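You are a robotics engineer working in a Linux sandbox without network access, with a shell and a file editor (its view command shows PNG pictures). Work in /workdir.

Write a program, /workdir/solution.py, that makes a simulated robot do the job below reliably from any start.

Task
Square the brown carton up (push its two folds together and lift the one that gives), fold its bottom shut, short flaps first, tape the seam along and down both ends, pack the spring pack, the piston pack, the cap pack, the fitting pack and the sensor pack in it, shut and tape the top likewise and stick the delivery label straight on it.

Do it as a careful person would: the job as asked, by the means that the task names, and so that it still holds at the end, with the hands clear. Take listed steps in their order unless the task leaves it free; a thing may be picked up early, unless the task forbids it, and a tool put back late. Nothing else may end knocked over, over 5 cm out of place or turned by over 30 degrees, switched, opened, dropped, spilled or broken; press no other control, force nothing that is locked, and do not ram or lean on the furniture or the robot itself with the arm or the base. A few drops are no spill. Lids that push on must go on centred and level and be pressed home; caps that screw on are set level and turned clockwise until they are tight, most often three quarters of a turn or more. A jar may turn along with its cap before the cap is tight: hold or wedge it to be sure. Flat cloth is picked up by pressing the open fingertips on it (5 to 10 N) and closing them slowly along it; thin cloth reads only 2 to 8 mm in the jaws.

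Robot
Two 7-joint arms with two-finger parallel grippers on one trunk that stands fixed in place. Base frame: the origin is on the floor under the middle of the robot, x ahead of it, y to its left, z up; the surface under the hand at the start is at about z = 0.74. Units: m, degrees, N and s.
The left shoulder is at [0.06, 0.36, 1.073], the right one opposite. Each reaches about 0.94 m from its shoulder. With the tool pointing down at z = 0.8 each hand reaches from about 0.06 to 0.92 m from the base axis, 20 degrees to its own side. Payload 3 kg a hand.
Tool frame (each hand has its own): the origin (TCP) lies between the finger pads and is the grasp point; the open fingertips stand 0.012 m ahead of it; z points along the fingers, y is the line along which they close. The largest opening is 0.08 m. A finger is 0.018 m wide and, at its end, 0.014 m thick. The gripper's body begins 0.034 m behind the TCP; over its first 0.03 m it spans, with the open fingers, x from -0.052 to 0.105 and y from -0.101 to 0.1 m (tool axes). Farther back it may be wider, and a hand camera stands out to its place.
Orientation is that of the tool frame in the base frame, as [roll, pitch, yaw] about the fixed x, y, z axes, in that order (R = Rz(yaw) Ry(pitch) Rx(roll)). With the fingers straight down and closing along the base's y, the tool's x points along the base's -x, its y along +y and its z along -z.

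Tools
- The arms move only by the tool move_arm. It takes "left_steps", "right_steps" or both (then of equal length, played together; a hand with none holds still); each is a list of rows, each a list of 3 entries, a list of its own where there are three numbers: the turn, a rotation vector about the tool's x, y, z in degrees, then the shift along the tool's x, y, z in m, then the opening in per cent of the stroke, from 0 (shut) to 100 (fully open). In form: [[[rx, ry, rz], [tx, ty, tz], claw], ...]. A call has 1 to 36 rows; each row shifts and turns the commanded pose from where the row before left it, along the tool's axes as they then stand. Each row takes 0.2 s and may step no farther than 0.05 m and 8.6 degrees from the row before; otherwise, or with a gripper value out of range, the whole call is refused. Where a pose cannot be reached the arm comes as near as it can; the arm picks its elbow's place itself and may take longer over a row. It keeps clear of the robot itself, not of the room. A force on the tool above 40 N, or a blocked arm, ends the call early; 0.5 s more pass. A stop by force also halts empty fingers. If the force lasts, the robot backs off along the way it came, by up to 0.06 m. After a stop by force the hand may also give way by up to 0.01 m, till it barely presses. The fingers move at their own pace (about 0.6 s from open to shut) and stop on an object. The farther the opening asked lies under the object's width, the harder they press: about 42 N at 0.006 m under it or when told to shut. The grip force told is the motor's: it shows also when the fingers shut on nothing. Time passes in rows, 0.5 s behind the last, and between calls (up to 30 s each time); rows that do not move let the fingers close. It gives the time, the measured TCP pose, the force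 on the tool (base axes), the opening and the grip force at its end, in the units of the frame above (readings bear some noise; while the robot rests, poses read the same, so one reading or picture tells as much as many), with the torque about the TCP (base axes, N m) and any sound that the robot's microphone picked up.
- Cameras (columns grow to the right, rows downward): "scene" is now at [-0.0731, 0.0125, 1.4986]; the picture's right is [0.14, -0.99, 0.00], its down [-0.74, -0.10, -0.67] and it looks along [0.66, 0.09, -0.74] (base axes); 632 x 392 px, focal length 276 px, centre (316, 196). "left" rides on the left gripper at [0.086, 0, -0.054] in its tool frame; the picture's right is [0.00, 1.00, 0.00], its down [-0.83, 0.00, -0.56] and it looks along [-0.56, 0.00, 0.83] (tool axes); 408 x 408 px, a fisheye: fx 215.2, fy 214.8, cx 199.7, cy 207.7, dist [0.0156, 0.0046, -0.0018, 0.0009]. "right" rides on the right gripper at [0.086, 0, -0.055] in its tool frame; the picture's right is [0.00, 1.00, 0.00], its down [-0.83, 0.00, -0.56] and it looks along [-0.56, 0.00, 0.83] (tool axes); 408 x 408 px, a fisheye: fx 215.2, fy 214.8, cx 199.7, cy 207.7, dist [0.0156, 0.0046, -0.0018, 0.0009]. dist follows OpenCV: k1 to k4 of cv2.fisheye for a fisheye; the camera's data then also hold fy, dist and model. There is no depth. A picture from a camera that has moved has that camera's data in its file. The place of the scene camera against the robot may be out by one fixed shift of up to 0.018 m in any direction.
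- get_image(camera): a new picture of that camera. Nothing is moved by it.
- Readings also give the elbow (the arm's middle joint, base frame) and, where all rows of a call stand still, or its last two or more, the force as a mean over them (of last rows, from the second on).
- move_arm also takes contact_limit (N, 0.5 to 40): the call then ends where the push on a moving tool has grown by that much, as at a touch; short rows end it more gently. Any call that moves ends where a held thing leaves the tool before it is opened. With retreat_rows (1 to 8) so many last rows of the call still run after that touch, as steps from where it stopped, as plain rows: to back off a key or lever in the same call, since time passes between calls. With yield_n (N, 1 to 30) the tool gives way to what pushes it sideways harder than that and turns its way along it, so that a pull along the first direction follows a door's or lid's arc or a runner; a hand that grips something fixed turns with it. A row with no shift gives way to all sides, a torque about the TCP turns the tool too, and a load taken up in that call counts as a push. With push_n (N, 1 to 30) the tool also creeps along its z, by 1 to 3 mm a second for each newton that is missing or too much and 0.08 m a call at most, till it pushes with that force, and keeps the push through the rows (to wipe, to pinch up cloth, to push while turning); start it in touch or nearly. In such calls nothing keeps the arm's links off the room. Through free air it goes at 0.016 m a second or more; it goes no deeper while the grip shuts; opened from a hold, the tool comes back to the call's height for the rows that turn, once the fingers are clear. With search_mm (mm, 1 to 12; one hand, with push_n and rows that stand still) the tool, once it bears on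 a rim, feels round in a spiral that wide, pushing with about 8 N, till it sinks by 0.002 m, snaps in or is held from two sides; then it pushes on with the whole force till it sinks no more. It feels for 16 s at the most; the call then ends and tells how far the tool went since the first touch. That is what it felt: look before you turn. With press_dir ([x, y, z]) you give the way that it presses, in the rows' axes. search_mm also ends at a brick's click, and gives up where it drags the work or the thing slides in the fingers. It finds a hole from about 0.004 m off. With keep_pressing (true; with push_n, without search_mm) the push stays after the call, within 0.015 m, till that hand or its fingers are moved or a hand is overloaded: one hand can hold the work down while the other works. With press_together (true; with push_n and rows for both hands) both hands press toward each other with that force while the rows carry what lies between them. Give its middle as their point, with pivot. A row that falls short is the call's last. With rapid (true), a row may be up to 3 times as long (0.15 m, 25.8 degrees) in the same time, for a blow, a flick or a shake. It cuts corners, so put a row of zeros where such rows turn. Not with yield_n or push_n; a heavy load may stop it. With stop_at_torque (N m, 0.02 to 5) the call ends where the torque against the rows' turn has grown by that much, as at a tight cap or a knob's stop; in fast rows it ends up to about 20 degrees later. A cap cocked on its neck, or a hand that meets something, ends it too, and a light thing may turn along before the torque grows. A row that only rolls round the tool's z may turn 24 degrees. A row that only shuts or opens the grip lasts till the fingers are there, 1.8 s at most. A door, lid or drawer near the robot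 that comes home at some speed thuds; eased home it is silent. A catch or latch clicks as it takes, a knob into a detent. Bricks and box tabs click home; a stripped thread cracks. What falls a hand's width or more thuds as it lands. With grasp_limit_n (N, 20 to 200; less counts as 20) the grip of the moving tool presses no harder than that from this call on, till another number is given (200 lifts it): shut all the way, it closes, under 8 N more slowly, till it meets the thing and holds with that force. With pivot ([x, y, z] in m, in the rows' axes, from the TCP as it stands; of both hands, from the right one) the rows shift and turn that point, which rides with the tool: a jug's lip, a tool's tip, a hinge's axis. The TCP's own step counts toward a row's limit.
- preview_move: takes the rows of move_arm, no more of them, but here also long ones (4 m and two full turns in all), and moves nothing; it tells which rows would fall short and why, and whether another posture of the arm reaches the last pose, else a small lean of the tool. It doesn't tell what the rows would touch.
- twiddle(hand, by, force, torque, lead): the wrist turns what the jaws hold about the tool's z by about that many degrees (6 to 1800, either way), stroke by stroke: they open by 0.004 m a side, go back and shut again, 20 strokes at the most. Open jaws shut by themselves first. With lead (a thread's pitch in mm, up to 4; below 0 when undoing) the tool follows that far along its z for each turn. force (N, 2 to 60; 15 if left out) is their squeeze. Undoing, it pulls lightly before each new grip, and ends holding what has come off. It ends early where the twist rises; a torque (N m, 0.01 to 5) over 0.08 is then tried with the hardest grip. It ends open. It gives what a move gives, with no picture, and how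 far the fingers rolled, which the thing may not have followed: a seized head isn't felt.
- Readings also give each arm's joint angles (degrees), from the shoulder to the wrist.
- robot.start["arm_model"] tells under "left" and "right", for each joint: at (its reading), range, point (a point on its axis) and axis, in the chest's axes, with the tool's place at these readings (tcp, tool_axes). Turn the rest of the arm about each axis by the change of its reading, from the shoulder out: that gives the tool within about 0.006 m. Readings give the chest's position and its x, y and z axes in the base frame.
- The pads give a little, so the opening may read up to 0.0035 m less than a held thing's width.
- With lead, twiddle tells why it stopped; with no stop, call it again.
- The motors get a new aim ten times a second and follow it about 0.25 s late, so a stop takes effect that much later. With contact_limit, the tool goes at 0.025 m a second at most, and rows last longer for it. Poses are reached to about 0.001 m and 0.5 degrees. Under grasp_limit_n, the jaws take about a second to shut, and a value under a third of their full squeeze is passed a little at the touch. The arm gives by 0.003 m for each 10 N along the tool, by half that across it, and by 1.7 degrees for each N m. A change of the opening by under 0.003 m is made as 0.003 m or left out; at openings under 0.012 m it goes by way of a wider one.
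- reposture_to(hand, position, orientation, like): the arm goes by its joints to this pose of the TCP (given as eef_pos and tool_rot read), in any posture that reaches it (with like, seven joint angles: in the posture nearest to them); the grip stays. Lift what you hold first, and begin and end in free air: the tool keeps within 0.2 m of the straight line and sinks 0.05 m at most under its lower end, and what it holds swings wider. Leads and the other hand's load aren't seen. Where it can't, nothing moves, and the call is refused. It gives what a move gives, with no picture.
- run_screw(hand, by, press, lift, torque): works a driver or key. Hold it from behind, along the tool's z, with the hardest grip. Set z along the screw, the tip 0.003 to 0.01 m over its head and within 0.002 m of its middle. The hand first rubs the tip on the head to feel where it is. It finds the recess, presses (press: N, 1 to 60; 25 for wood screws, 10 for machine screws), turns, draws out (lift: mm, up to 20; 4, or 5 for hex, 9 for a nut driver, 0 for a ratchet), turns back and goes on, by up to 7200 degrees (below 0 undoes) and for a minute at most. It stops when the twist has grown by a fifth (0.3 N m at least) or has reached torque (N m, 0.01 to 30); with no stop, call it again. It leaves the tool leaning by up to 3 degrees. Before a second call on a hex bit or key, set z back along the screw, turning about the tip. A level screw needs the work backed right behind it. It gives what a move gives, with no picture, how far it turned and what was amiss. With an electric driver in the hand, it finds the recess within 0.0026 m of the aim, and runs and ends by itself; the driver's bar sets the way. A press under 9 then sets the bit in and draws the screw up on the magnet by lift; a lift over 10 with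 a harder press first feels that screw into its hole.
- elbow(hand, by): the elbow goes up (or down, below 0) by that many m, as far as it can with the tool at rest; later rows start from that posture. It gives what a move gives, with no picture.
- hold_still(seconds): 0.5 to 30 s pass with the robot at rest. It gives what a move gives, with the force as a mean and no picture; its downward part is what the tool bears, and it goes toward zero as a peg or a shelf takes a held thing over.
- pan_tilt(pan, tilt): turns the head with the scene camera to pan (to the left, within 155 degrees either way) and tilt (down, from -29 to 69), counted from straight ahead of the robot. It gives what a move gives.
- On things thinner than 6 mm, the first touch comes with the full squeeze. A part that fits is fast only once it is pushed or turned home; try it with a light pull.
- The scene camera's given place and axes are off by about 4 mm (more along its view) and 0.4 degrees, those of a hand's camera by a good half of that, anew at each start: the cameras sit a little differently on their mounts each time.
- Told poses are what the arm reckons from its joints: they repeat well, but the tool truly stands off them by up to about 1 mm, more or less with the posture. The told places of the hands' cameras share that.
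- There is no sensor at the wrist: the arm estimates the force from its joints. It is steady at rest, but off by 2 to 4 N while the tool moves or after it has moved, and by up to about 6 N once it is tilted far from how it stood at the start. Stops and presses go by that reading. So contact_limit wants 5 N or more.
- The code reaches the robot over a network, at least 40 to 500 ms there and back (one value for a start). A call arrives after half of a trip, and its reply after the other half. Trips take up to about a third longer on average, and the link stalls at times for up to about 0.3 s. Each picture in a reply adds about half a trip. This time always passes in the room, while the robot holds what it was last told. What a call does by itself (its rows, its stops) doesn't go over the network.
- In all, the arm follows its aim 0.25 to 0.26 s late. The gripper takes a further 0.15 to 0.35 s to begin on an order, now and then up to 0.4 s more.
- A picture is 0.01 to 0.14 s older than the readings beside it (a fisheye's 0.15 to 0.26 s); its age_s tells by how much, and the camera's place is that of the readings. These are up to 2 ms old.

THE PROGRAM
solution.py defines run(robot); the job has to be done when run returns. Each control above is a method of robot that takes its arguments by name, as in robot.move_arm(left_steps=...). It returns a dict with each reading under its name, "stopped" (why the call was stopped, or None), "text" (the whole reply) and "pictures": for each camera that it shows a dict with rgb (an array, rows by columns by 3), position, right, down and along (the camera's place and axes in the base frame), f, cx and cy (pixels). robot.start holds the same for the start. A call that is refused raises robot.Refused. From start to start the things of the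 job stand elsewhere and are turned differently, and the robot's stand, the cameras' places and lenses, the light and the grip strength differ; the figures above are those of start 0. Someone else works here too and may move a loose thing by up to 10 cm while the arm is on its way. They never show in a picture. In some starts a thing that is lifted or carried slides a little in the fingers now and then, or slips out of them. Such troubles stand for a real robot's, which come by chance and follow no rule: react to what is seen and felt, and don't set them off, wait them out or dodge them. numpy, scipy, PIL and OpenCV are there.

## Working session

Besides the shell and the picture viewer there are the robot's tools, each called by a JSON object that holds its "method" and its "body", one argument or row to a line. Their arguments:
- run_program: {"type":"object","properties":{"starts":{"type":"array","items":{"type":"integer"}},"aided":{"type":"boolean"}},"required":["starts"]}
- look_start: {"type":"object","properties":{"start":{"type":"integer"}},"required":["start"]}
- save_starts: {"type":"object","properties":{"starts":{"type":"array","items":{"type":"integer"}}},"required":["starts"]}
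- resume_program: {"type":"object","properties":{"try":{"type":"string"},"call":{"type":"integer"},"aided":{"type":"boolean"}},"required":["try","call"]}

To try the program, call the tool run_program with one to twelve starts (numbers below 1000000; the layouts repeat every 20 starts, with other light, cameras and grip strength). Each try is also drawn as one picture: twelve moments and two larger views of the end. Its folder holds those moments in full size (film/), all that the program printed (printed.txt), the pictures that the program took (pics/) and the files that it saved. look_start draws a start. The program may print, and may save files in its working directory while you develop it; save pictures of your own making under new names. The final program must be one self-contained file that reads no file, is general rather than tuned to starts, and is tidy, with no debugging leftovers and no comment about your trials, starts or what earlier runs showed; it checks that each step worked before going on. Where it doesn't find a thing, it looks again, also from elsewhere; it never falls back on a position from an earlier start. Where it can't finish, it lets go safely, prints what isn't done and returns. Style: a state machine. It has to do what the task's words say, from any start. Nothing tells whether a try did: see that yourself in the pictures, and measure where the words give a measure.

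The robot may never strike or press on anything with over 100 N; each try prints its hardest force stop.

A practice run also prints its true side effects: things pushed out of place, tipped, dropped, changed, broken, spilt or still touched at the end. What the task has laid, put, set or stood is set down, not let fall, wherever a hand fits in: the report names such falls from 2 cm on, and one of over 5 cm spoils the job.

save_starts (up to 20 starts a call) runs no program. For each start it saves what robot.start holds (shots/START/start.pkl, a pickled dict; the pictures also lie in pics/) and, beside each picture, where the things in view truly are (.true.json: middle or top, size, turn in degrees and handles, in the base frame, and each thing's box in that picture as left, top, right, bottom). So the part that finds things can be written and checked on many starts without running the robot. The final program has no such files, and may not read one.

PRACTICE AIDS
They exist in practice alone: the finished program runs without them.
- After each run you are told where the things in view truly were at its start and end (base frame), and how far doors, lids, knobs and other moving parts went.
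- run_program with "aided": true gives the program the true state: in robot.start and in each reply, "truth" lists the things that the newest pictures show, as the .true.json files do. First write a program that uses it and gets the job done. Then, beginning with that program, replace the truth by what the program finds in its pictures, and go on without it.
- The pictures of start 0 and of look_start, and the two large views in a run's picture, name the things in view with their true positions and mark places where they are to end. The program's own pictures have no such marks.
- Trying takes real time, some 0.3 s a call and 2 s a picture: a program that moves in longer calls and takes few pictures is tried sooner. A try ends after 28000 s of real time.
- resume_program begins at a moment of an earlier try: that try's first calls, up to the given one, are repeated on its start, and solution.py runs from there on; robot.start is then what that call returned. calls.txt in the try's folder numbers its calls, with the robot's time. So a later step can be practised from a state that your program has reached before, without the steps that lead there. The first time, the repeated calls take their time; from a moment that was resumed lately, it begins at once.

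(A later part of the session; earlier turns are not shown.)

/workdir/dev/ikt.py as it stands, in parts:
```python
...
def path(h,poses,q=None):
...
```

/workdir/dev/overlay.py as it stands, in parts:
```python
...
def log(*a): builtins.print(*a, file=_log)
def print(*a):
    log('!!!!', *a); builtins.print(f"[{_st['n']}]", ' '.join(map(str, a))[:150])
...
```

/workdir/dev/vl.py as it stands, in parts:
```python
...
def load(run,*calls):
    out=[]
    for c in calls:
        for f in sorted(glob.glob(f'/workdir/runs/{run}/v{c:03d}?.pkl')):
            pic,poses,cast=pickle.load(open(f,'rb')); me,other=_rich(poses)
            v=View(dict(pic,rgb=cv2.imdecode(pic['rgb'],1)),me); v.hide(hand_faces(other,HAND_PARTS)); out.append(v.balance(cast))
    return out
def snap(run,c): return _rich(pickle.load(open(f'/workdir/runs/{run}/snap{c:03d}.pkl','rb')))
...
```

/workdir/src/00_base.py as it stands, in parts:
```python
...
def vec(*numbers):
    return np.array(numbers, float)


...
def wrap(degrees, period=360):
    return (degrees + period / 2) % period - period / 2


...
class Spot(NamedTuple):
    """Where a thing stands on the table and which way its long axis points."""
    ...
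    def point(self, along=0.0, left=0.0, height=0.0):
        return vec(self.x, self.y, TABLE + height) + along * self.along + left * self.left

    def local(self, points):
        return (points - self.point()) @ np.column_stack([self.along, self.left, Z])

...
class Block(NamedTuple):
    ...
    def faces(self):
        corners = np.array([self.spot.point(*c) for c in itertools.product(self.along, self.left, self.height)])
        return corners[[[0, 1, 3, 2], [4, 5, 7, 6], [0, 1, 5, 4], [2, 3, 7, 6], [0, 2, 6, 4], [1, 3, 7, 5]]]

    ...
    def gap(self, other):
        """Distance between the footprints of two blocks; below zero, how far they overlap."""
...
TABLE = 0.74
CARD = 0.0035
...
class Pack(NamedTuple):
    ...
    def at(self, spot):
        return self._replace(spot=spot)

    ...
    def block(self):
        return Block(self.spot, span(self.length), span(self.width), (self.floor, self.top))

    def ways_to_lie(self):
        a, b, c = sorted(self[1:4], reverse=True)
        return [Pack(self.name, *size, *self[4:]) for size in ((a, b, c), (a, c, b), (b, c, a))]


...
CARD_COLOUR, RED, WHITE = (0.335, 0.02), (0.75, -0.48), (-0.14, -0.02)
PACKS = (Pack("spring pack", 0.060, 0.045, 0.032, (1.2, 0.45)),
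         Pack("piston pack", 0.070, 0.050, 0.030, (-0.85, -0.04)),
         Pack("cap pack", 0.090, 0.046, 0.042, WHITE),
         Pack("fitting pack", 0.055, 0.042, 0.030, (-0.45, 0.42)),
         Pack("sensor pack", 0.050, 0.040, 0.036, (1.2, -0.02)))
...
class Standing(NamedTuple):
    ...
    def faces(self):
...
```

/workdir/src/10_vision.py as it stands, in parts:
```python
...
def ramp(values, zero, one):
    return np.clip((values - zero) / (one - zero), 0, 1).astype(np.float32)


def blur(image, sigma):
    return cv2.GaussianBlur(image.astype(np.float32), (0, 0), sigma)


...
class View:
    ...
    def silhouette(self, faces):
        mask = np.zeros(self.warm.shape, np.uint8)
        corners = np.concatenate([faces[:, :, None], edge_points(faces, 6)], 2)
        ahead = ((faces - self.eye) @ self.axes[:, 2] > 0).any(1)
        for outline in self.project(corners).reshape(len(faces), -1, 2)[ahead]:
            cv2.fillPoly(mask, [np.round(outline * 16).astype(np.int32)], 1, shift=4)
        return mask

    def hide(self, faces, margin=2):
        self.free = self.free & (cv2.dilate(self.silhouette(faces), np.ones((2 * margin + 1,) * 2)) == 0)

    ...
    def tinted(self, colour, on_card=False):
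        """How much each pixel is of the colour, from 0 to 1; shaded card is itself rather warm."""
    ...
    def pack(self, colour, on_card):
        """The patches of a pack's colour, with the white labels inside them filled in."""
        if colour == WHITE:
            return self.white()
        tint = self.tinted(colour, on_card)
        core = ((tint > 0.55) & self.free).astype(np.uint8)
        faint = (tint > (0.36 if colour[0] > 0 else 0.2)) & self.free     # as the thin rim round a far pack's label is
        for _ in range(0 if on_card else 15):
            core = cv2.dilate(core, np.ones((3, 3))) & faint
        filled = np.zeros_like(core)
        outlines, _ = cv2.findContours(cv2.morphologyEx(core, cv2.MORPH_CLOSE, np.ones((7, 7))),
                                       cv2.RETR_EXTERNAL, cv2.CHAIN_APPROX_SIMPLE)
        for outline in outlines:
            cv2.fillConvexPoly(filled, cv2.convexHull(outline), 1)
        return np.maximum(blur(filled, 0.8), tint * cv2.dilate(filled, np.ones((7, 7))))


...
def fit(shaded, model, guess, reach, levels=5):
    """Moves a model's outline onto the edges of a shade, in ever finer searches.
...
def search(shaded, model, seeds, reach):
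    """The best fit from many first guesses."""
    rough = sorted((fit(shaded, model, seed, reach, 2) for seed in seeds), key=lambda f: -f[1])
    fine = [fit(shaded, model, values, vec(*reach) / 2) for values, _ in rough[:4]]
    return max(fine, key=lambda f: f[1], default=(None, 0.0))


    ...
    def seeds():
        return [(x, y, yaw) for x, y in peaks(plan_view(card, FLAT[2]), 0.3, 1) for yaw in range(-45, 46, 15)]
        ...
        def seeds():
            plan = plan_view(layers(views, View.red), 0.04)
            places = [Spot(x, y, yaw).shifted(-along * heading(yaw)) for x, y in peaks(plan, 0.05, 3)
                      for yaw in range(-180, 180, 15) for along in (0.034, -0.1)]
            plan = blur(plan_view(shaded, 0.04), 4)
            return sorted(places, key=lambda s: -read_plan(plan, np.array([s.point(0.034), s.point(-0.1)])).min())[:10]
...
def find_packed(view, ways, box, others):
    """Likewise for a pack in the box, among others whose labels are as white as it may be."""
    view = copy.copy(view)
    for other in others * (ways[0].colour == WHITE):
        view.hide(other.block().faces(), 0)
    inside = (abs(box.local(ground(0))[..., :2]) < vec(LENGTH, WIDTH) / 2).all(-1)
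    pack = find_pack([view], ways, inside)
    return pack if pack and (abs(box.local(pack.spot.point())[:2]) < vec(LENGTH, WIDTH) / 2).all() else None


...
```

View /tmp/m.jpg

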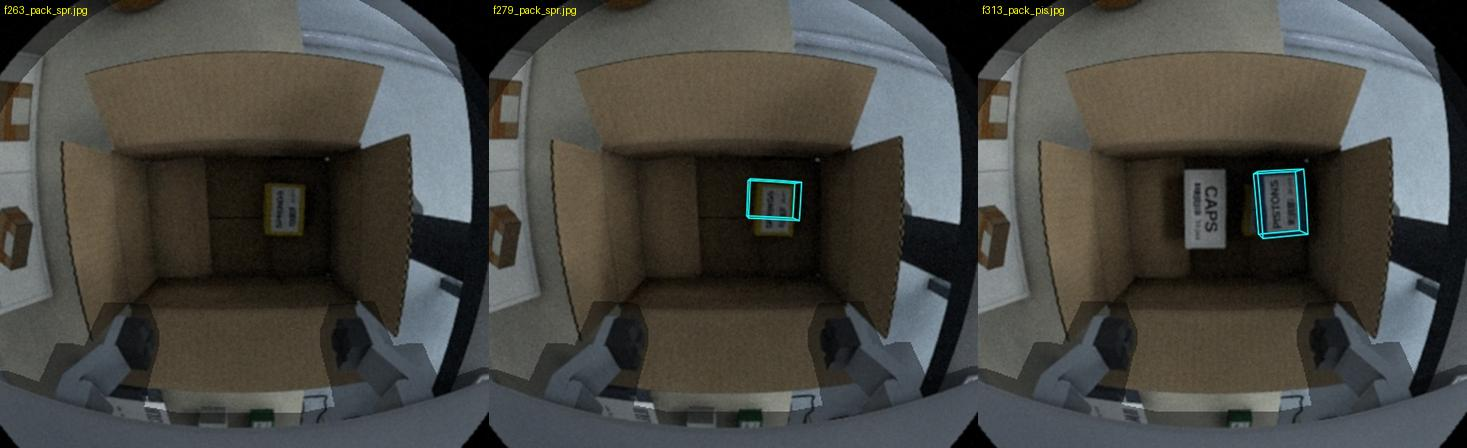

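```bash
cd /workdir; sed -n 135,334p src/10_vision.py; sed -n 360,412p src/10_vision.py
```

```text
def layers(views, shade):
    """The views, each with a shade made of it."""
    return [(view, shade(view)) for view in views]


CELL = 0.004
GROUND_X, GROUND_Y = np.arange(0.28, 1.15, CELL), np.arange(-0.85, 0.55, CELL)


def ground(height):
    """A level grid of points over the table."""
    x, y = np.meshgrid(GROUND_X, GROUND_Y, indexing="ij")
    return np.stack([x, y, np.full_like(x, TABLE + height)], -1)


def plan_view(shaded, height):
    """The shades laid on a level grid, nearer views counting more."""
    points = ground(height)
    total, weights = 0, 1e-6
    for view, shade in shaded:
        pixels = view.project(points)
        weight = (sample(view.free, pixels) > 0.99) / np.linalg.norm(points - view.eye, axis=-1) ** 6
        total = total + weight * sample(shade, pixels)
        weights = weights + weight
    return (total / weights).astype(np.float32)


def read_plan(plan, points):
    return sample(plan, (points[:, 1::-1] - (GROUND_Y[0], GROUND_X[0])) / CELL)


def peaks(plan, size, count):
    """The middles of the strongest patches of about that size."""
    cells = int(size / CELL) | 1
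    plan = blur(cv2.blur(plan, (cells, cells)), 2)
    for _ in range(count):
        i, j = np.unravel_index(plan.argmax(), plan.shape)
        if plan[i, j] < 0.03:
            return
        yield GROUND_X[i], GROUND_Y[j]
        plan[max(0, i - cells // 2):i + cells // 2, max(0, j - cells // 2):j + cells // 2] = 0


def trace(view, shade, model, values, reach, offsets):
    """For the model's outline in a view: edge strength across it, and how it moves with the values."""
    faces = model(*values)
    pixels = view.project(edge_points(faces))
    tangent = np.gradient(pixels, axis=2).reshape(-1, 2)
    pixels = pixels.reshape(-1, 2)
    length = np.linalg.norm(tangent, axis=1) + 1e-9
    normal = tangent[:, ::-1] * vec(1, -1) / length[:, None]
    inside = sample(view.silhouette(faces), pixels[:, None] + vec(-2, 2)[:, None] * normal[:, None])
    normal *= np.sign(inside[:, 0] - inside[:, 1])[:, None]
    clear = sample(view.free, pixels[:, None] + vec(-3, 0, 3)[:, None] * normal[:, None]).min(1) > 0.99
    used = clear & (abs(inside[:, 0] - inside[:, 1]) > 0.8)
    if not used.any():
        return np.zeros((0, len(offsets))), np.zeros((0, len(values))), np.zeros(0)
    lines = pixels[used, None] + offsets[:, None] * normal[used, None]
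    step = [sample(shade, lines + side * 1.8 * normal[used, None]) for side in (-1, 1)]
    strength = np.clip(step[0] - step[1], 0, 1) * sample(view.free, lines)
    motion = [20 * ((view.project(edge_points(model(*(values + nudge / 20)))).reshape(-1, 2) - pixels) * normal).sum(1)
              for nudge in np.diag(reach)]
    return strength, np.array(motion).T[used], length[used]


def along_rows(table, offsets, wanted):
    """Each row of the table, whose columns belong to the offsets, read at the wanted offset."""
    place = np.interp(wanted, offsets, np.linspace(0, len(offsets) - 1.001, len(offsets)))
    rows, low = np.arange(len(table)), place.astype(int)
    return table[rows, low] * (low + 1 - place) + table[rows, low + 1] * (place - low)


def settle(strength, motion, weight, gaps, width):
    """The change of all values at once that draws the outline onto the edges close to it."""
    change = np.zeros(motion.shape[1])
    damping = 0.02 * weight.sum()
    for _ in range(6):
        left = gaps - (motion @ change)[:, None]
        pull = strength * np.exp(-(left / width) ** 2 / 2)
        weighted = motion.T * weight / (pull.sum(1) + 1)
        change += np.linalg.solve(weighted * pull.sum(1) @ motion + damping * np.eye(len(change)),
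                                  weighted @ (pull * left).sum(1) - damping * change)
    return np.clip(change, -1, 1)


def fit(shaded, model, guess, reach, levels=5):
    """Moves a model's outline onto the edges of a shade, in ever finer searches.

    The first three values (x, y, yaw) are searched together, further ones each by itself.
    Returns the values and the share of the outline that lies on an edge.
    """
    values, reach = vec(*guess), vec(*reach)
    offsets = np.arange(-40, 40.1, 0.5)
    steps = np.linspace(-1, 1, 7)
    groups = [[0, 1, 2]] + [[k] for k in range(3, len(values))]
    quality = 0.0
    for level in range(levels):
        narrowed = reach * vec(*[0.5] * 3, *[0.7] * (len(values) - 3)) ** level
        traces = [trace(view, shade, model, values, narrowed, offsets) for view, shade in shaded]
        strength, motion, weight = (np.concatenate(part) for part in zip(*traces))
        if weight.sum() < 25:
            return values, 0.0
        width = max(0.5, abs(motion[:, :2]).max() / 6)
        smooth = cv2.GaussianBlur(strength.astype(np.float32), (41, 1), 2 * width)
        change = np.zeros(len(values))
        for group in groups:
            trials = np.tile(change, (len(steps) ** len(group), 1))
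            trials[:, group] = list(itertools.product(steps, repeat=len(group)))
            score = along_rows(smooth, offsets, trials @ motion.T) @ weight
            change = trials[np.argmax(score - 0.002 * weight.sum() * (trials ** 2).sum(1))]
        change += settle(strength, motion, weight, offsets - (motion @ change)[:, None], width + 1)
        values += change * narrowed
        quality = ramp(along_rows(cv2.dilate(strength, np.ones((1, 3))), offsets, motion @ change), 0.1, 0.45) @ weight / weight.sum()
    return values, quality


def search(shaded, model, seeds, reach):
    """The best fit from many first guesses."""
    rough = sorted((fit(shaded, model, seed, reach, 2) for seed in seeds), key=lambda f: -f[1])
    fine = [fit(shaded, model, values, vec(*reach) / 2) for values, _ in rough[:4]]
    return max(fine, key=lambda f: f[1], default=(None, 0.0))


def best_spot(shaded, faces, guess, seeds, reach):
    """The spot whose faces fit, near the guess if that fits well, else anywhere; and how well."""
    def model(*values):
        return faces(Spot(*values))
    best = search(shaded, model, [guess] if guess else [], reach)
    if best[1] < 0.8:
        best = max(best, search(shaded, model, seeds(), reach), key=lambda f: f[1])
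    return (Spot(*best[0]), best[1]) if best[1] >= 0.6 else (None, 0.0)


def find_flat(views, guess=None):
    card = layers(views, View.card)

    def seeds():
        return [(x, y, yaw) for x, y in peaks(plan_view(card, FLAT[2]), 0.3, 1) for yaw in range(-45, 46, 15)]
    return best_spot(card, lambda s: flat_block(s).faces(), guess, seeds, (0.045, 0.045, 10))[0]


def find_gun(views, guess=None):
    """The gun's spot (or None), the side on which it lies, and whether it stands on its edge instead."""
    def attempt(side, edgewise):
        shaded = layers(views, View.tape if edgewise else View.red)
        faces = edgewise_gun_faces if edgewise else gun_faces

        def seeds():
            plan = plan_view(layers(views, View.red), 0.04)
            places = [Spot(x, y, yaw).shifted(-along * heading(yaw)) for x, y in peaks(plan, 0.05, 3)
                      for yaw in range(-180, 180, 15) for along in (0.034, -0.1)]
            plan = blur(plan_view(shaded, 0.04), 4)
            return sorted(places, key=lambda s: -read_plan(plan, np.array([s.point(0.034), s.point(-0.1)])).min())[:10]
        spot, quality = best_spot(shaded, lambda s: faces(s, side), guess, seeds, (0.02, 0.02, 18))
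        return quality, (spot, side, edgewise)
    fits = [attempt(1, False)]
    if fits[0][0] < 0.85:
        fits += [attempt(-1, False), attempt(1, True), attempt(-1, True)]
    return max(fits, key=lambda f: f[0])[1]


def find_label(views, allowed, guess=None):
    """The label on its feeder: a bright sheet with a dark surround."""
    bright = layers(views, View.bright)

    def seeds():
        surround = blur(plan_view(layers(views, View.dark), FEEDER[2]), 8)
        plan = np.sqrt(blur(plan_view(bright, FEEDER[2]), 6) * surround) * allowed
        return [(x + dx, y, yaw) for x, y in peaks(plan, 0.08, 2) for dx in (-0.03, 0) for yaw in (-30, 0, 30)]
    return best_spot(bright, lambda s: label_block(s, FEEDER[2]).faces(), guess, seeds, (0.025, 0.025, 18))[0]


def find_label_on(views, guess, height):
    """The label where it sticks on the card."""
    white = layers(views, lambda view: 1 - view.card())
    return best_spot(white, lambda s: label_block(s, height).faces(), guess, list, (0.025, 0.025, 18))[0]


def pack_places(patches, pack, allowed):
    """The likeliest places of a pack: where a patch of its colour stands out."""
    plan = plan_view(patches, pack.floor + 0.7 * pack.height)
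    return list(peaks((plan - blur(plan, pack.length / CELL)) * allowed, pack.length, 3))


def find_pack(views, ways, allowed):
    """Of the ways in which a pack may lie, the one that the views show, with its spot; or None."""
    patches = layers(views, lambda view: view.pack(ways[0].colour, ways[0].floor > 0))

    def attempt(pack):
        def seeds():
            return [(x, y, yaw) for x, y in pack_places(patches, pack, allowed) for yaw in range(0, 180, 30)]
        spot, quality = best_spot(patches, lambda s: pack.at(s).block().faces(), pack.spot, seeds, (0.018, 0.018, 18))
        if spot and pack.spot:
            spot = spot._replace(yaw=pack.spot.yaw + wrap(spot.yaw - pack.spot.yaw, 180))
        return pack.at(spot), quality
    pack = max(map(attempt, ways), key=lambda f: f[1])[0]
    return pack if pack.spot else None


def find_carton(views, faces, guess, shapes, spread):
    """Fits the carton's spot and some angles, of which the first set is the likeliest.

    Returns the spot, the angles and the fit's quality.
    """
    card = layers(views, View.card)

    def model(x, y, yaw, *angles):
        return faces(Spot(x, y, yaw), *angles)

    def centred(x, y, yaw, angles):
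        middle = model(0, 0, yaw, *angles).mean((0, 1))
        return x - middle[0], y - middle[1], yaw, *angles
    reach = vec(0.024, 0.024, 8, *spread)
    best = search(card, model, [(*guess, *shapes[0])], reach)
    if best[1] < 0.8:
        seeds = [centred(x, y, guess.yaw + turned, angles) for x, y in peaks(plan_view(card, 0.06), 0.2, 1)
                 for turned in range(-80, 90, 20) for angles in shapes]
        best = max(best, search(card, model, seeds + [(*guess, *angles) for angles in shapes], 1.6 * reach),
                   key=lambda f: f[1])
    values, quality = fit(card, model, best[0], reach / 4)
    return Spot(*values[:3]), values[3:], quality


def table_area(views):
    """The cells of the level grid that lie on the table: the hull of all that has its colour."""
    table = cv2.morphologyEx((plan_view(layers(views, View.table), 0) > 0.5).astype(np.uint8), cv2.MORPH_OPEN, np.ones((5, 5)))
    _, labels, stats, _ = cv2.connectedComponentsWithStats(table)
    i, j = np.nonzero((stats[labels, cv2.CC_STAT_AREA] > 600) & (table > 0))
    area = np.zeros_like(table)
    if len(i):
        cv2.fillConvexPoly(area, cv2.convexHull(np.column_stack([j, i])), 1)
    return area


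def find_leaflet(views, area):
    """The spot of the leaflet's foot, pointing away from the robot; or None."""
    paper = cv2.morphologyEx((plan_view(layers(views, View.paper), 0) * area > 0.5).astype(np.uint8),
                             cv2.MORPH_OPEN, np.ones((2, 3)))
    count, labels, stats, _ = cv2.connectedComponentsWithStats(paper)
    wide = [k for k in range(1, count) if stats[k, cv2.CC_STAT_WIDTH] * CELL > 0.25
            and stats[k, cv2.CC_STAT_HEIGHT] * CELL > 0.08]
    if not wide:
        return None
    sheet = labels == max(wide, key=lambda k: stats[k, cv2.CC_STAT_AREA])
    columns = np.flatnonzero(sheet.any(0))
    feet = np.column_stack([GROUND_X[sheet.argmax(0)[columns]], GROUND_Y[columns], np.zeros(len(columns))])

    def on_line(spot):
        return feet[abs(spot.local(feet)[:, 0]) < 0.006]
    line = max((Spot(x, y, yaw) for x, y, _ in feet[::3] for yaw in range(-25, 26)), key=lambda s: len(on_line(s)))
    return Spot(*on_line(line)[:, :2].mean(0), line.yaw)
```

```bash
cd /workdir; cat > dev/inbox.py <<'E'
exec(open('/workdir/dev/vl.py').read())
import re,os
def inbox_cases(pat='runs/07[2-9]_*'):
    out=[]
    for d in sorted(glob.glob(pat)):
        run=os.path.basename(d); tr={}; last=None
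        if not os.path.exists(d+'/log.txt'): continue
        for line in open(d+'/log.txt'):
            m=re.match(r'==== \w+ \(call (\d+)',line)
            if m: last=int(m[1])
            for n,x,y,z,yaw,t in re.findall(r'\b(spring|piston|cap|fitting|sensor)=\((-?\d+),(-?\d+),(-?\d+)\)y(-?\d+)(?:t(\d+))?',line): tr[n]=(int(x)/1e3,int(y)/1e3,int(z)/1e3,int(yaw),int(t or 0))
            m=re.match(r'(\d+) \S+ get_image left .*see_packed',line)
            if m:
                s=snap(run,last); box=s['job']['box'].spot
                ins={n:v for n,v in tr.items() if (abs(box.local(vec(*v[:3]))[:2])<(0.12,0.08)).all()}
                out.append((run,int(m[1]),box,ins))
    return out
E
cat > /tmp/t1.py <<'E'
exec(open('dev/inbox.py').read())
cs=inbox_cases(); print(len(cs))
P={p.name.split()[0]:p for p in PACKS}
bad=[];n=0;errs=[]
for run,call,box,ins in cs:
    view=load(run,call)[0]
    packs={k:P[k]._replace(spot=Spot(v[0],v[1],v[3]),floor=v[2]-TABLE-P[k].height/2) for k,v in ins.items()}
    for k,p in packs.items():
        if any(o.floor>p.floor+.01 and o.block().gap(p.block())<-0.005 for o in packs.values()): continue
        guess=p.at(Spot(p.spot.x+.006,p.spot.y-.005,box.yaw+90))
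        r=find_packed(view,[guess],box,[o for o in packs.values() if o!=p]); n+=1
        e=r and (*((r.spot.point()-p.spot.point())[:2]*1000).round(),round(wrap(r.spot.yaw-p.spot.yaw,180)))
        if not r or math.hypot(e[0],e[1])>9 or abs(e[2])>10: print(run,call,k,e)
        else: errs.append(e)
print(n,np.mean(errs,0),np.std(errs,0))
E
time python3 /tmp/t1.py
```

```text
88
072_start43 290 spring (np.float64(-6.0), np.float64(-13.0), 3)
072_start43 305 spring (np.float64(-3.0), np.float64(-9.0), 5)
072_start43 364 spring (np.float64(-0.0), np.float64(-20.0), 8)
074_start42 343 spring (np.float64(-5.0), np.float64(-8.0), 0)
074_start48 329 spring None
074_start48 349 spring None
074_start48 349 sensor (np.float64(-6.0), np.float64(-10.0), -82)
074_start48 373 spring None
074_start48 373 sensor (np.float64(-6.0), np.float64(-10.0), -84)
074_start48 397 spring None
074_start48 397 sensor (np.float64(-6.0), np.float64(-9.0), -85)
074_start48 421 spring None
074_start48 421 sensor (np.float64(-21.0), np.float64(-6.0), 4)
074_start49 246 spring None
074_start49 291 spring None
074_start65 304 spring (np.float64(-6.0), np.float64(-8.0), -1)
074_start65 319 spring (np.float64(-5.0), np.float64(-10.0), 1)
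074_start65 336 spring None
074_start65 353 spring (np.float64(-6.0), np.float64(-10.0), 0)
074_start72 309 spring None
074_start72 324 spring None
075_start44 270 spring None
075_start44 287 spring None
075_start50 337 spring None
075_start50 352 spring None
075_start51 300 spring (np.float64(-3.0), np.float64(-10.0), 1)
075_start51 315 spring (np.float64(-4.0), np.float64(-11.0), 5)
075_start51 330 spring None
075_start51 345 spring None
075_start53 269 spring (np.float64(-5.0), np.float64(-9.0), 3)
075_start53 285 spring None
075_start53 300 spring None
075_start55 322 spring None
075_start55 339 spring None
075_start63 263 spring None
075_start63 279 spring (np.float64(-1.0), np.float64(-11.0), 90)
207 [-0.673 -2.304  0.058] [2.197 2.399 1.323]
real	0m56.834s
user	0m55.580s
sys	0m1.184s
```

```bash
cd /workdir; cat > /tmp/t2.py <<'E'
exec(open('dev/vl.py').read())
rows=[]
for run,c in (('075_start63',263),('075_start44',287),('074_start49',246),('075_start53',285),('074_start48',349),('075_start51',345)):
    v=load(run,c)[0]
    s=(slice(110,250),slice(130,300))
    rgb=np.clip(v.picture['rgb'][s]*2.2,0,255)
    g=lambda a,lo,hi: np.repeat((ramp(a[s],lo,hi)*255)[...,None],3,2)
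    rows.append(np.hstack([rgb,g(v.warm,-.3,1.2),g(v.green,-.2,.6),g(v.light,-2.5,0),g(v.pack(PACKS[0].colour,True),0,1)]))
cv2.imwrite('/tmp/m.jpg',cv2.resize(np.vstack(rows).astype(np.uint8),None,fx=1.5,fy=1.5)[...,::-1])
E
python3 /tmp/t2.py
```

```text
(no output)
```

View /tmp/m.jpg

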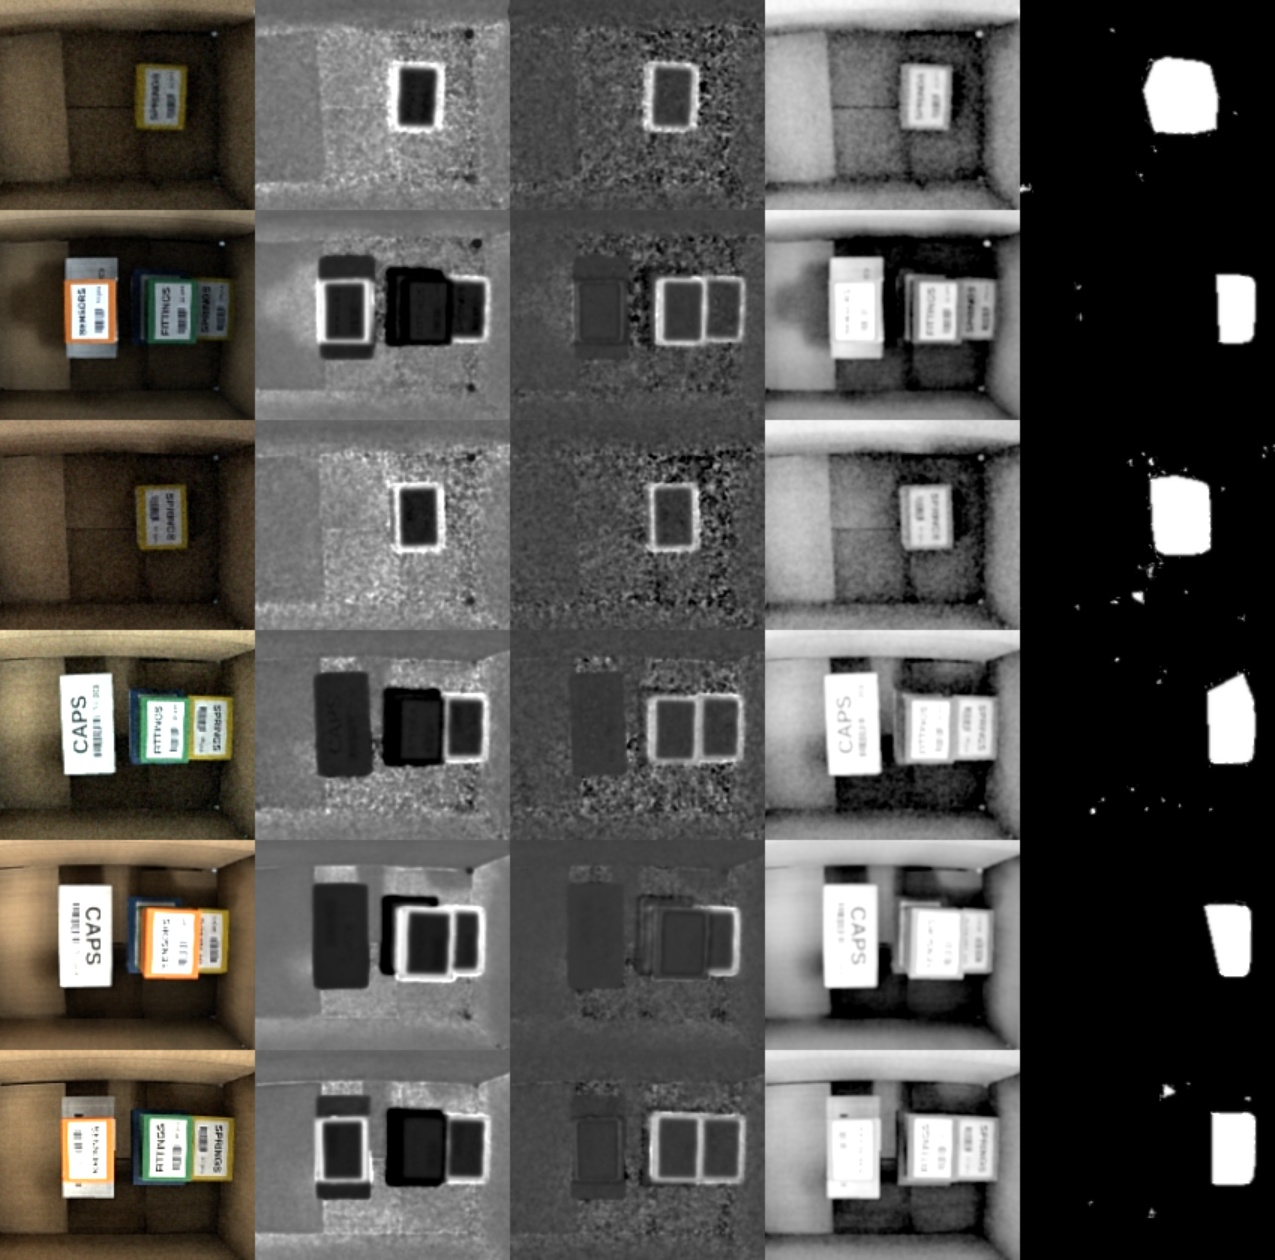

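```bash
cd /workdir; python3 - <<'E'
import sys; sys.path.insert(0,'dev'); from ed import *
sub('vision','''        tint = self.tinted(colour, on_card)
        core = ((tint > 0.55) & self.free).astype(np.uint8)
''','''        tint = self.tinted(colour, on_card)
        core = ((tint > 0.55) & self.free).astype(np.uint8)
        if on_card:
            _, labels, stats, _ = cv2.connectedComponentsWithStats(core & (blur(tint, 1.2) > 0.45))
            core &= (stats[labels, cv2.CC_STAT_AREA] > 30) & (labels > 0)       # without the grain of the dark floor
''')
sub('vision','''    for other in others * (ways[0].colour == WHITE):
        view.hide(other.block().faces(), 0)
''','''    for other in others:
        if ways[0].colour == WHITE or other.floor > ways[0].top - 0.01:
            view.hide(other.block().faces(), 0)
''')
E
time python3 /tmp/t1.py
```

```text
88
074_start49 291 spring (np.float64(8.0), np.float64(10.0), 88)
074_start49 306 spring None
074_start49 306 sensor (np.float64(4.0), np.float64(-9.0), 84)
074_start54 424 sensor (np.float64(0.0), np.float64(-8.0), -89)
074_start65 304 spring (np.float64(-6.0), np.float64(-8.0), -1)
074_start65 319 spring (np.float64(-5.0), np.float64(-10.0), 1)
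074_start65 336 spring (np.float64(-3.0), np.float64(-10.0), 1)
074_start65 353 spring (np.float64(-3.0), np.float64(-10.0), 1)
075_start44 287 spring (np.float64(8.0), np.float64(-13.0), -88)
075_start51 300 spring (np.float64(-3.0), np.float64(-9.0), 0)
075_start53 269 spring (np.float64(-6.0), np.float64(-7.0), 3)
075_start63 263 spring None
207 [-0.692 -2.6    0.226] [2.075 2.268 1.471]
real	1m0.417s
user	0m59.728s
sys	0m0.985s
```

```bash
cd /workdir; cat > /tmp/t2.py <<'E'
exec(open('dev/inbox.py').read())
cs={(r,c):(b,i) for r,c,b,i in inbox_cases()}
P={p.name.split()[0]:p for p in PACKS}
rows=[]
for run,c,k in (('075_start63',263,'spring'),('075_start44',287,'spring'),('074_start49',291,'spring'),('074_start49',306,'sensor'),('074_start54',424,'sensor'),('074_start65',319,'spring')):
    v=load(run,c)[0]; box,ins=cs[run,c]; t=ins[k]; p=P[k]._replace(spot=Spot(t[0],t[1],t[3]),floor=t[2]-TABLE-P[k].height/2)
    s=(slice(110,250),slice(130,300))
    rgb=np.clip(v.picture['rgb'][s]*2.2,0,255)
    g=lambda a,lo,hi: np.repeat((ramp(a[s],lo,hi)*255)[...,None],3,2)
    m=v.pack(p.colour,True); sil=v.silhouette(p.block().faces())
    print(run,c,t,fit([(v,m)],lambda *a:p.at(Spot(*a)).block().faces(),p.spot,(.009,.009,9)))
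    rows.append(np.hstack([rgb,g(v.tinted(p.colour,True),0,1),np.dstack([m[s]*255,m[s]*255,sil[s]*255])]))
cv2.imwrite('/tmp/m.jpg',cv2.resize(np.hstack([np.vstack(rows[:3]),np.vstack(rows[3:])]).astype(np.uint8),None,fx=1.5,fy=1.5)[...,::-1])
E
python3 /tmp/t2.py
```

```text
075_start63 263 (0.586, -0.131, 0.763, -94, 0) (array([  0.583,  -0.133, -93.082]), np.float64(0.5898190317170482))
075_start44 287 (0.489, -0.187, 0.763, -90, 0) (array([  0.489,  -0.191, -86.876]), np.float64(0.40001586703338127))
074_start49 291 (0.491, -0.194, 0.763, 89, 0) (array([ 0.491, -0.191, 87.237]), np.float64(0.3477856161670988))
074_start49 306 (0.604, -0.195, 0.803, 88, 0) (array([ 0.604, -0.197, 86.736]), np.float64(0.7784914884580887))
074_start54 424 (0.563, -0.242, 0.803, -90, 0) (array([  0.559,  -0.245, -90.414]), np.float64(0.7872156353950217))
074_start65 319 (0.46, -0.223, 0.763, -92, 0) (array([  0.455,  -0.233, -91.159]), np.float64(0.7604836152112726))
```

View /tmp/m.jpg

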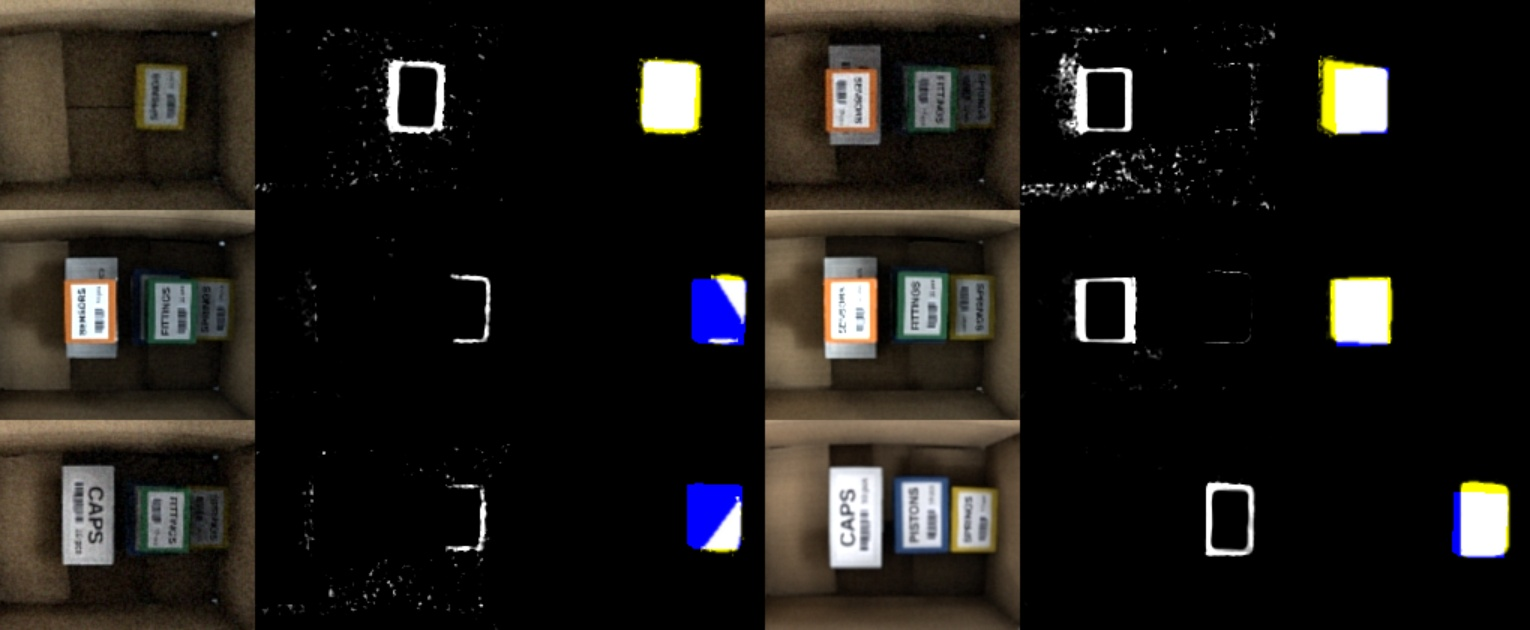

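```bash
cd /workdir; python3 - <<'E'
import sys; sys.path.insert(0,'dev'); from ed import *
sub('vision','''        core = ((tint > 0.55) & self.free).astype(np.uint8)
        if on_card:
            _, labels, stats, _ = cv2.connectedComponentsWithStats(core & (blur(tint, 1.2) > 0.45))
            core &= (stats[labels, cv2.CC_STAT_AREA] > 30) & (labels > 0)       # without the grain of the dark floor
''','''        if on_card and colour[0] > 0:       # on the box's dark floor, colour bleeds outward and grain looks warm
            glow = tint * np.exp(self.light)
            tint = tint * ramp(glow / (cv2.dilate(glow, np.ones((9, 9))) + 1e-6), 0.3, 0.6)
            _, labels, stats, _ = cv2.connectedComponentsWithStats((tint > 0.45).astype(np.uint8))
            tint = tint * ((stats[labels, cv2.CC_STAT_AREA] > 40) & (labels > 0))
        core = ((tint > 0.55) & self.free).astype(np.uint8)
''')
sub('vision','''    if best[1] < 0.8:
        best = max(best, search(shaded, model, seeds(), reach), key=lambda f: f[1])
    return (Spot''','''    if best[1] < 0.8:
        other = search(shaded, model, seeds(), reach)
        best = other if other[1] > best[1] + 0.12 * (best[1] >= 0.6) else best
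    return (Spot''')
E
time python3 /tmp/t1.py
```

```text
88
074_start49 291 spring None
074_start49 306 spring None
207 [-0.61  -1.532  0.478] [1.969 1.771 1.2  ]
real	0m24.538s
user	0m23.720s
sys	0m0.917s
```

```bash
cd /workdir; cat > /tmp/t3.py <<'E'
exec(open('dev/inbox.py').read())
cs=inbox_cases()
P={p.name.split()[0]:p for p in PACKS}
n=0
for run,call,box,ins in cs:
    view=load(run,call)[0]
    packs={k:P[k]._replace(spot=Spot(v[0],v[1],v[3]),floor=v[2]-TABLE-P[k].height/2) for k,v in ins.items()}
    names=list(P); m=len(packs)
    if m<5:
        k=names[m]; r=find_packed(view,P[k]._replace(floor=2*CARD).ways_to_lie(),box,list(packs.values()))
        if r: print('FALSE',run,call,k,sp(r.spot),r.height)
    if m:
        k=names[m-1]; p=packs[k]; r=find_packed(view,P[k]._replace(floor=2*CARD).ways_to_lie(),box,[o for o in packs.values() if o!=p]); n+=1
        e=r and tuple(int(x) for x in (*((r.spot.point()-p.spot.point())[:2]*1000).round(),round(wrap(r.spot.yaw-p.spot.yaw,180)),1000*(r.height-p.height)))
        if not r or math.hypot(e[0],e[1])>9 or abs(e[2])>10 or e[3]: print(run,call,k,e)
print(n)
E
time python3 /tmp/t3.py
```

```text
072_start43 305 cap (-1, -2, 1, 3)
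072_start43 364 sensor (1, -8, -89, 0)
074_start40 338 sensor (2, -9, 89, 0)
074_start42 362 sensor (0, -10, 90, 0)
074_start48 349 sensor (-21, -2, 1, 4)
074_start48 373 sensor (-20, -3, 0, 0)
074_start48 397 sensor (-19, -3, 0, 0)
074_start48 421 sensor (-20, -3, 0, 0)
074_start49 291 fitting (-1, 15, 89, 25)
074_start49 306 sensor (3, -7, 89, 0)
074_start54 394 cap (-1, -4, 0, 3)
074_start54 409 fitting (-4, -13, -89, 0)
074_start54 424 sensor (3, -9, 90, 0)
074_start65 336 fitting (-6, -9, 1, 0)
074_start65 353 sensor (0, -11, -89, 0)
074_start66 391 fitting (4, -16, 90, 25)
074_start66 406 sensor (5, -8, -89, 0)
074_start72 324 sensor (5, -5, -90, 0)
075_start44 270 fitting (-3, -15, 89, 25)
075_start44 287 sensor (2, -9, -89, 0)
075_start50 322 cap (-1, -1, 0, 3)
075_start50 352 sensor (2, -6, -90, 0)
075_start51 345 sensor (4, -10, -89, 0)
075_start53 300 sensor (-1, -8, -90, 0)
075_start55 307 cap (-1, -1, 0, 3)
075_start55 339 sensor (2, -9, 90, 4)
075_start57 396 sensor (4, -4, -90, 0)
075_start59 281 cap (-1, 19, -87, 47)
075_start63 298 piston None
075_start63 328 fitting (-1, -8, -89, 0)
88
real	2m46.146s
user	2m43.756s
sys	0m2.536s
```

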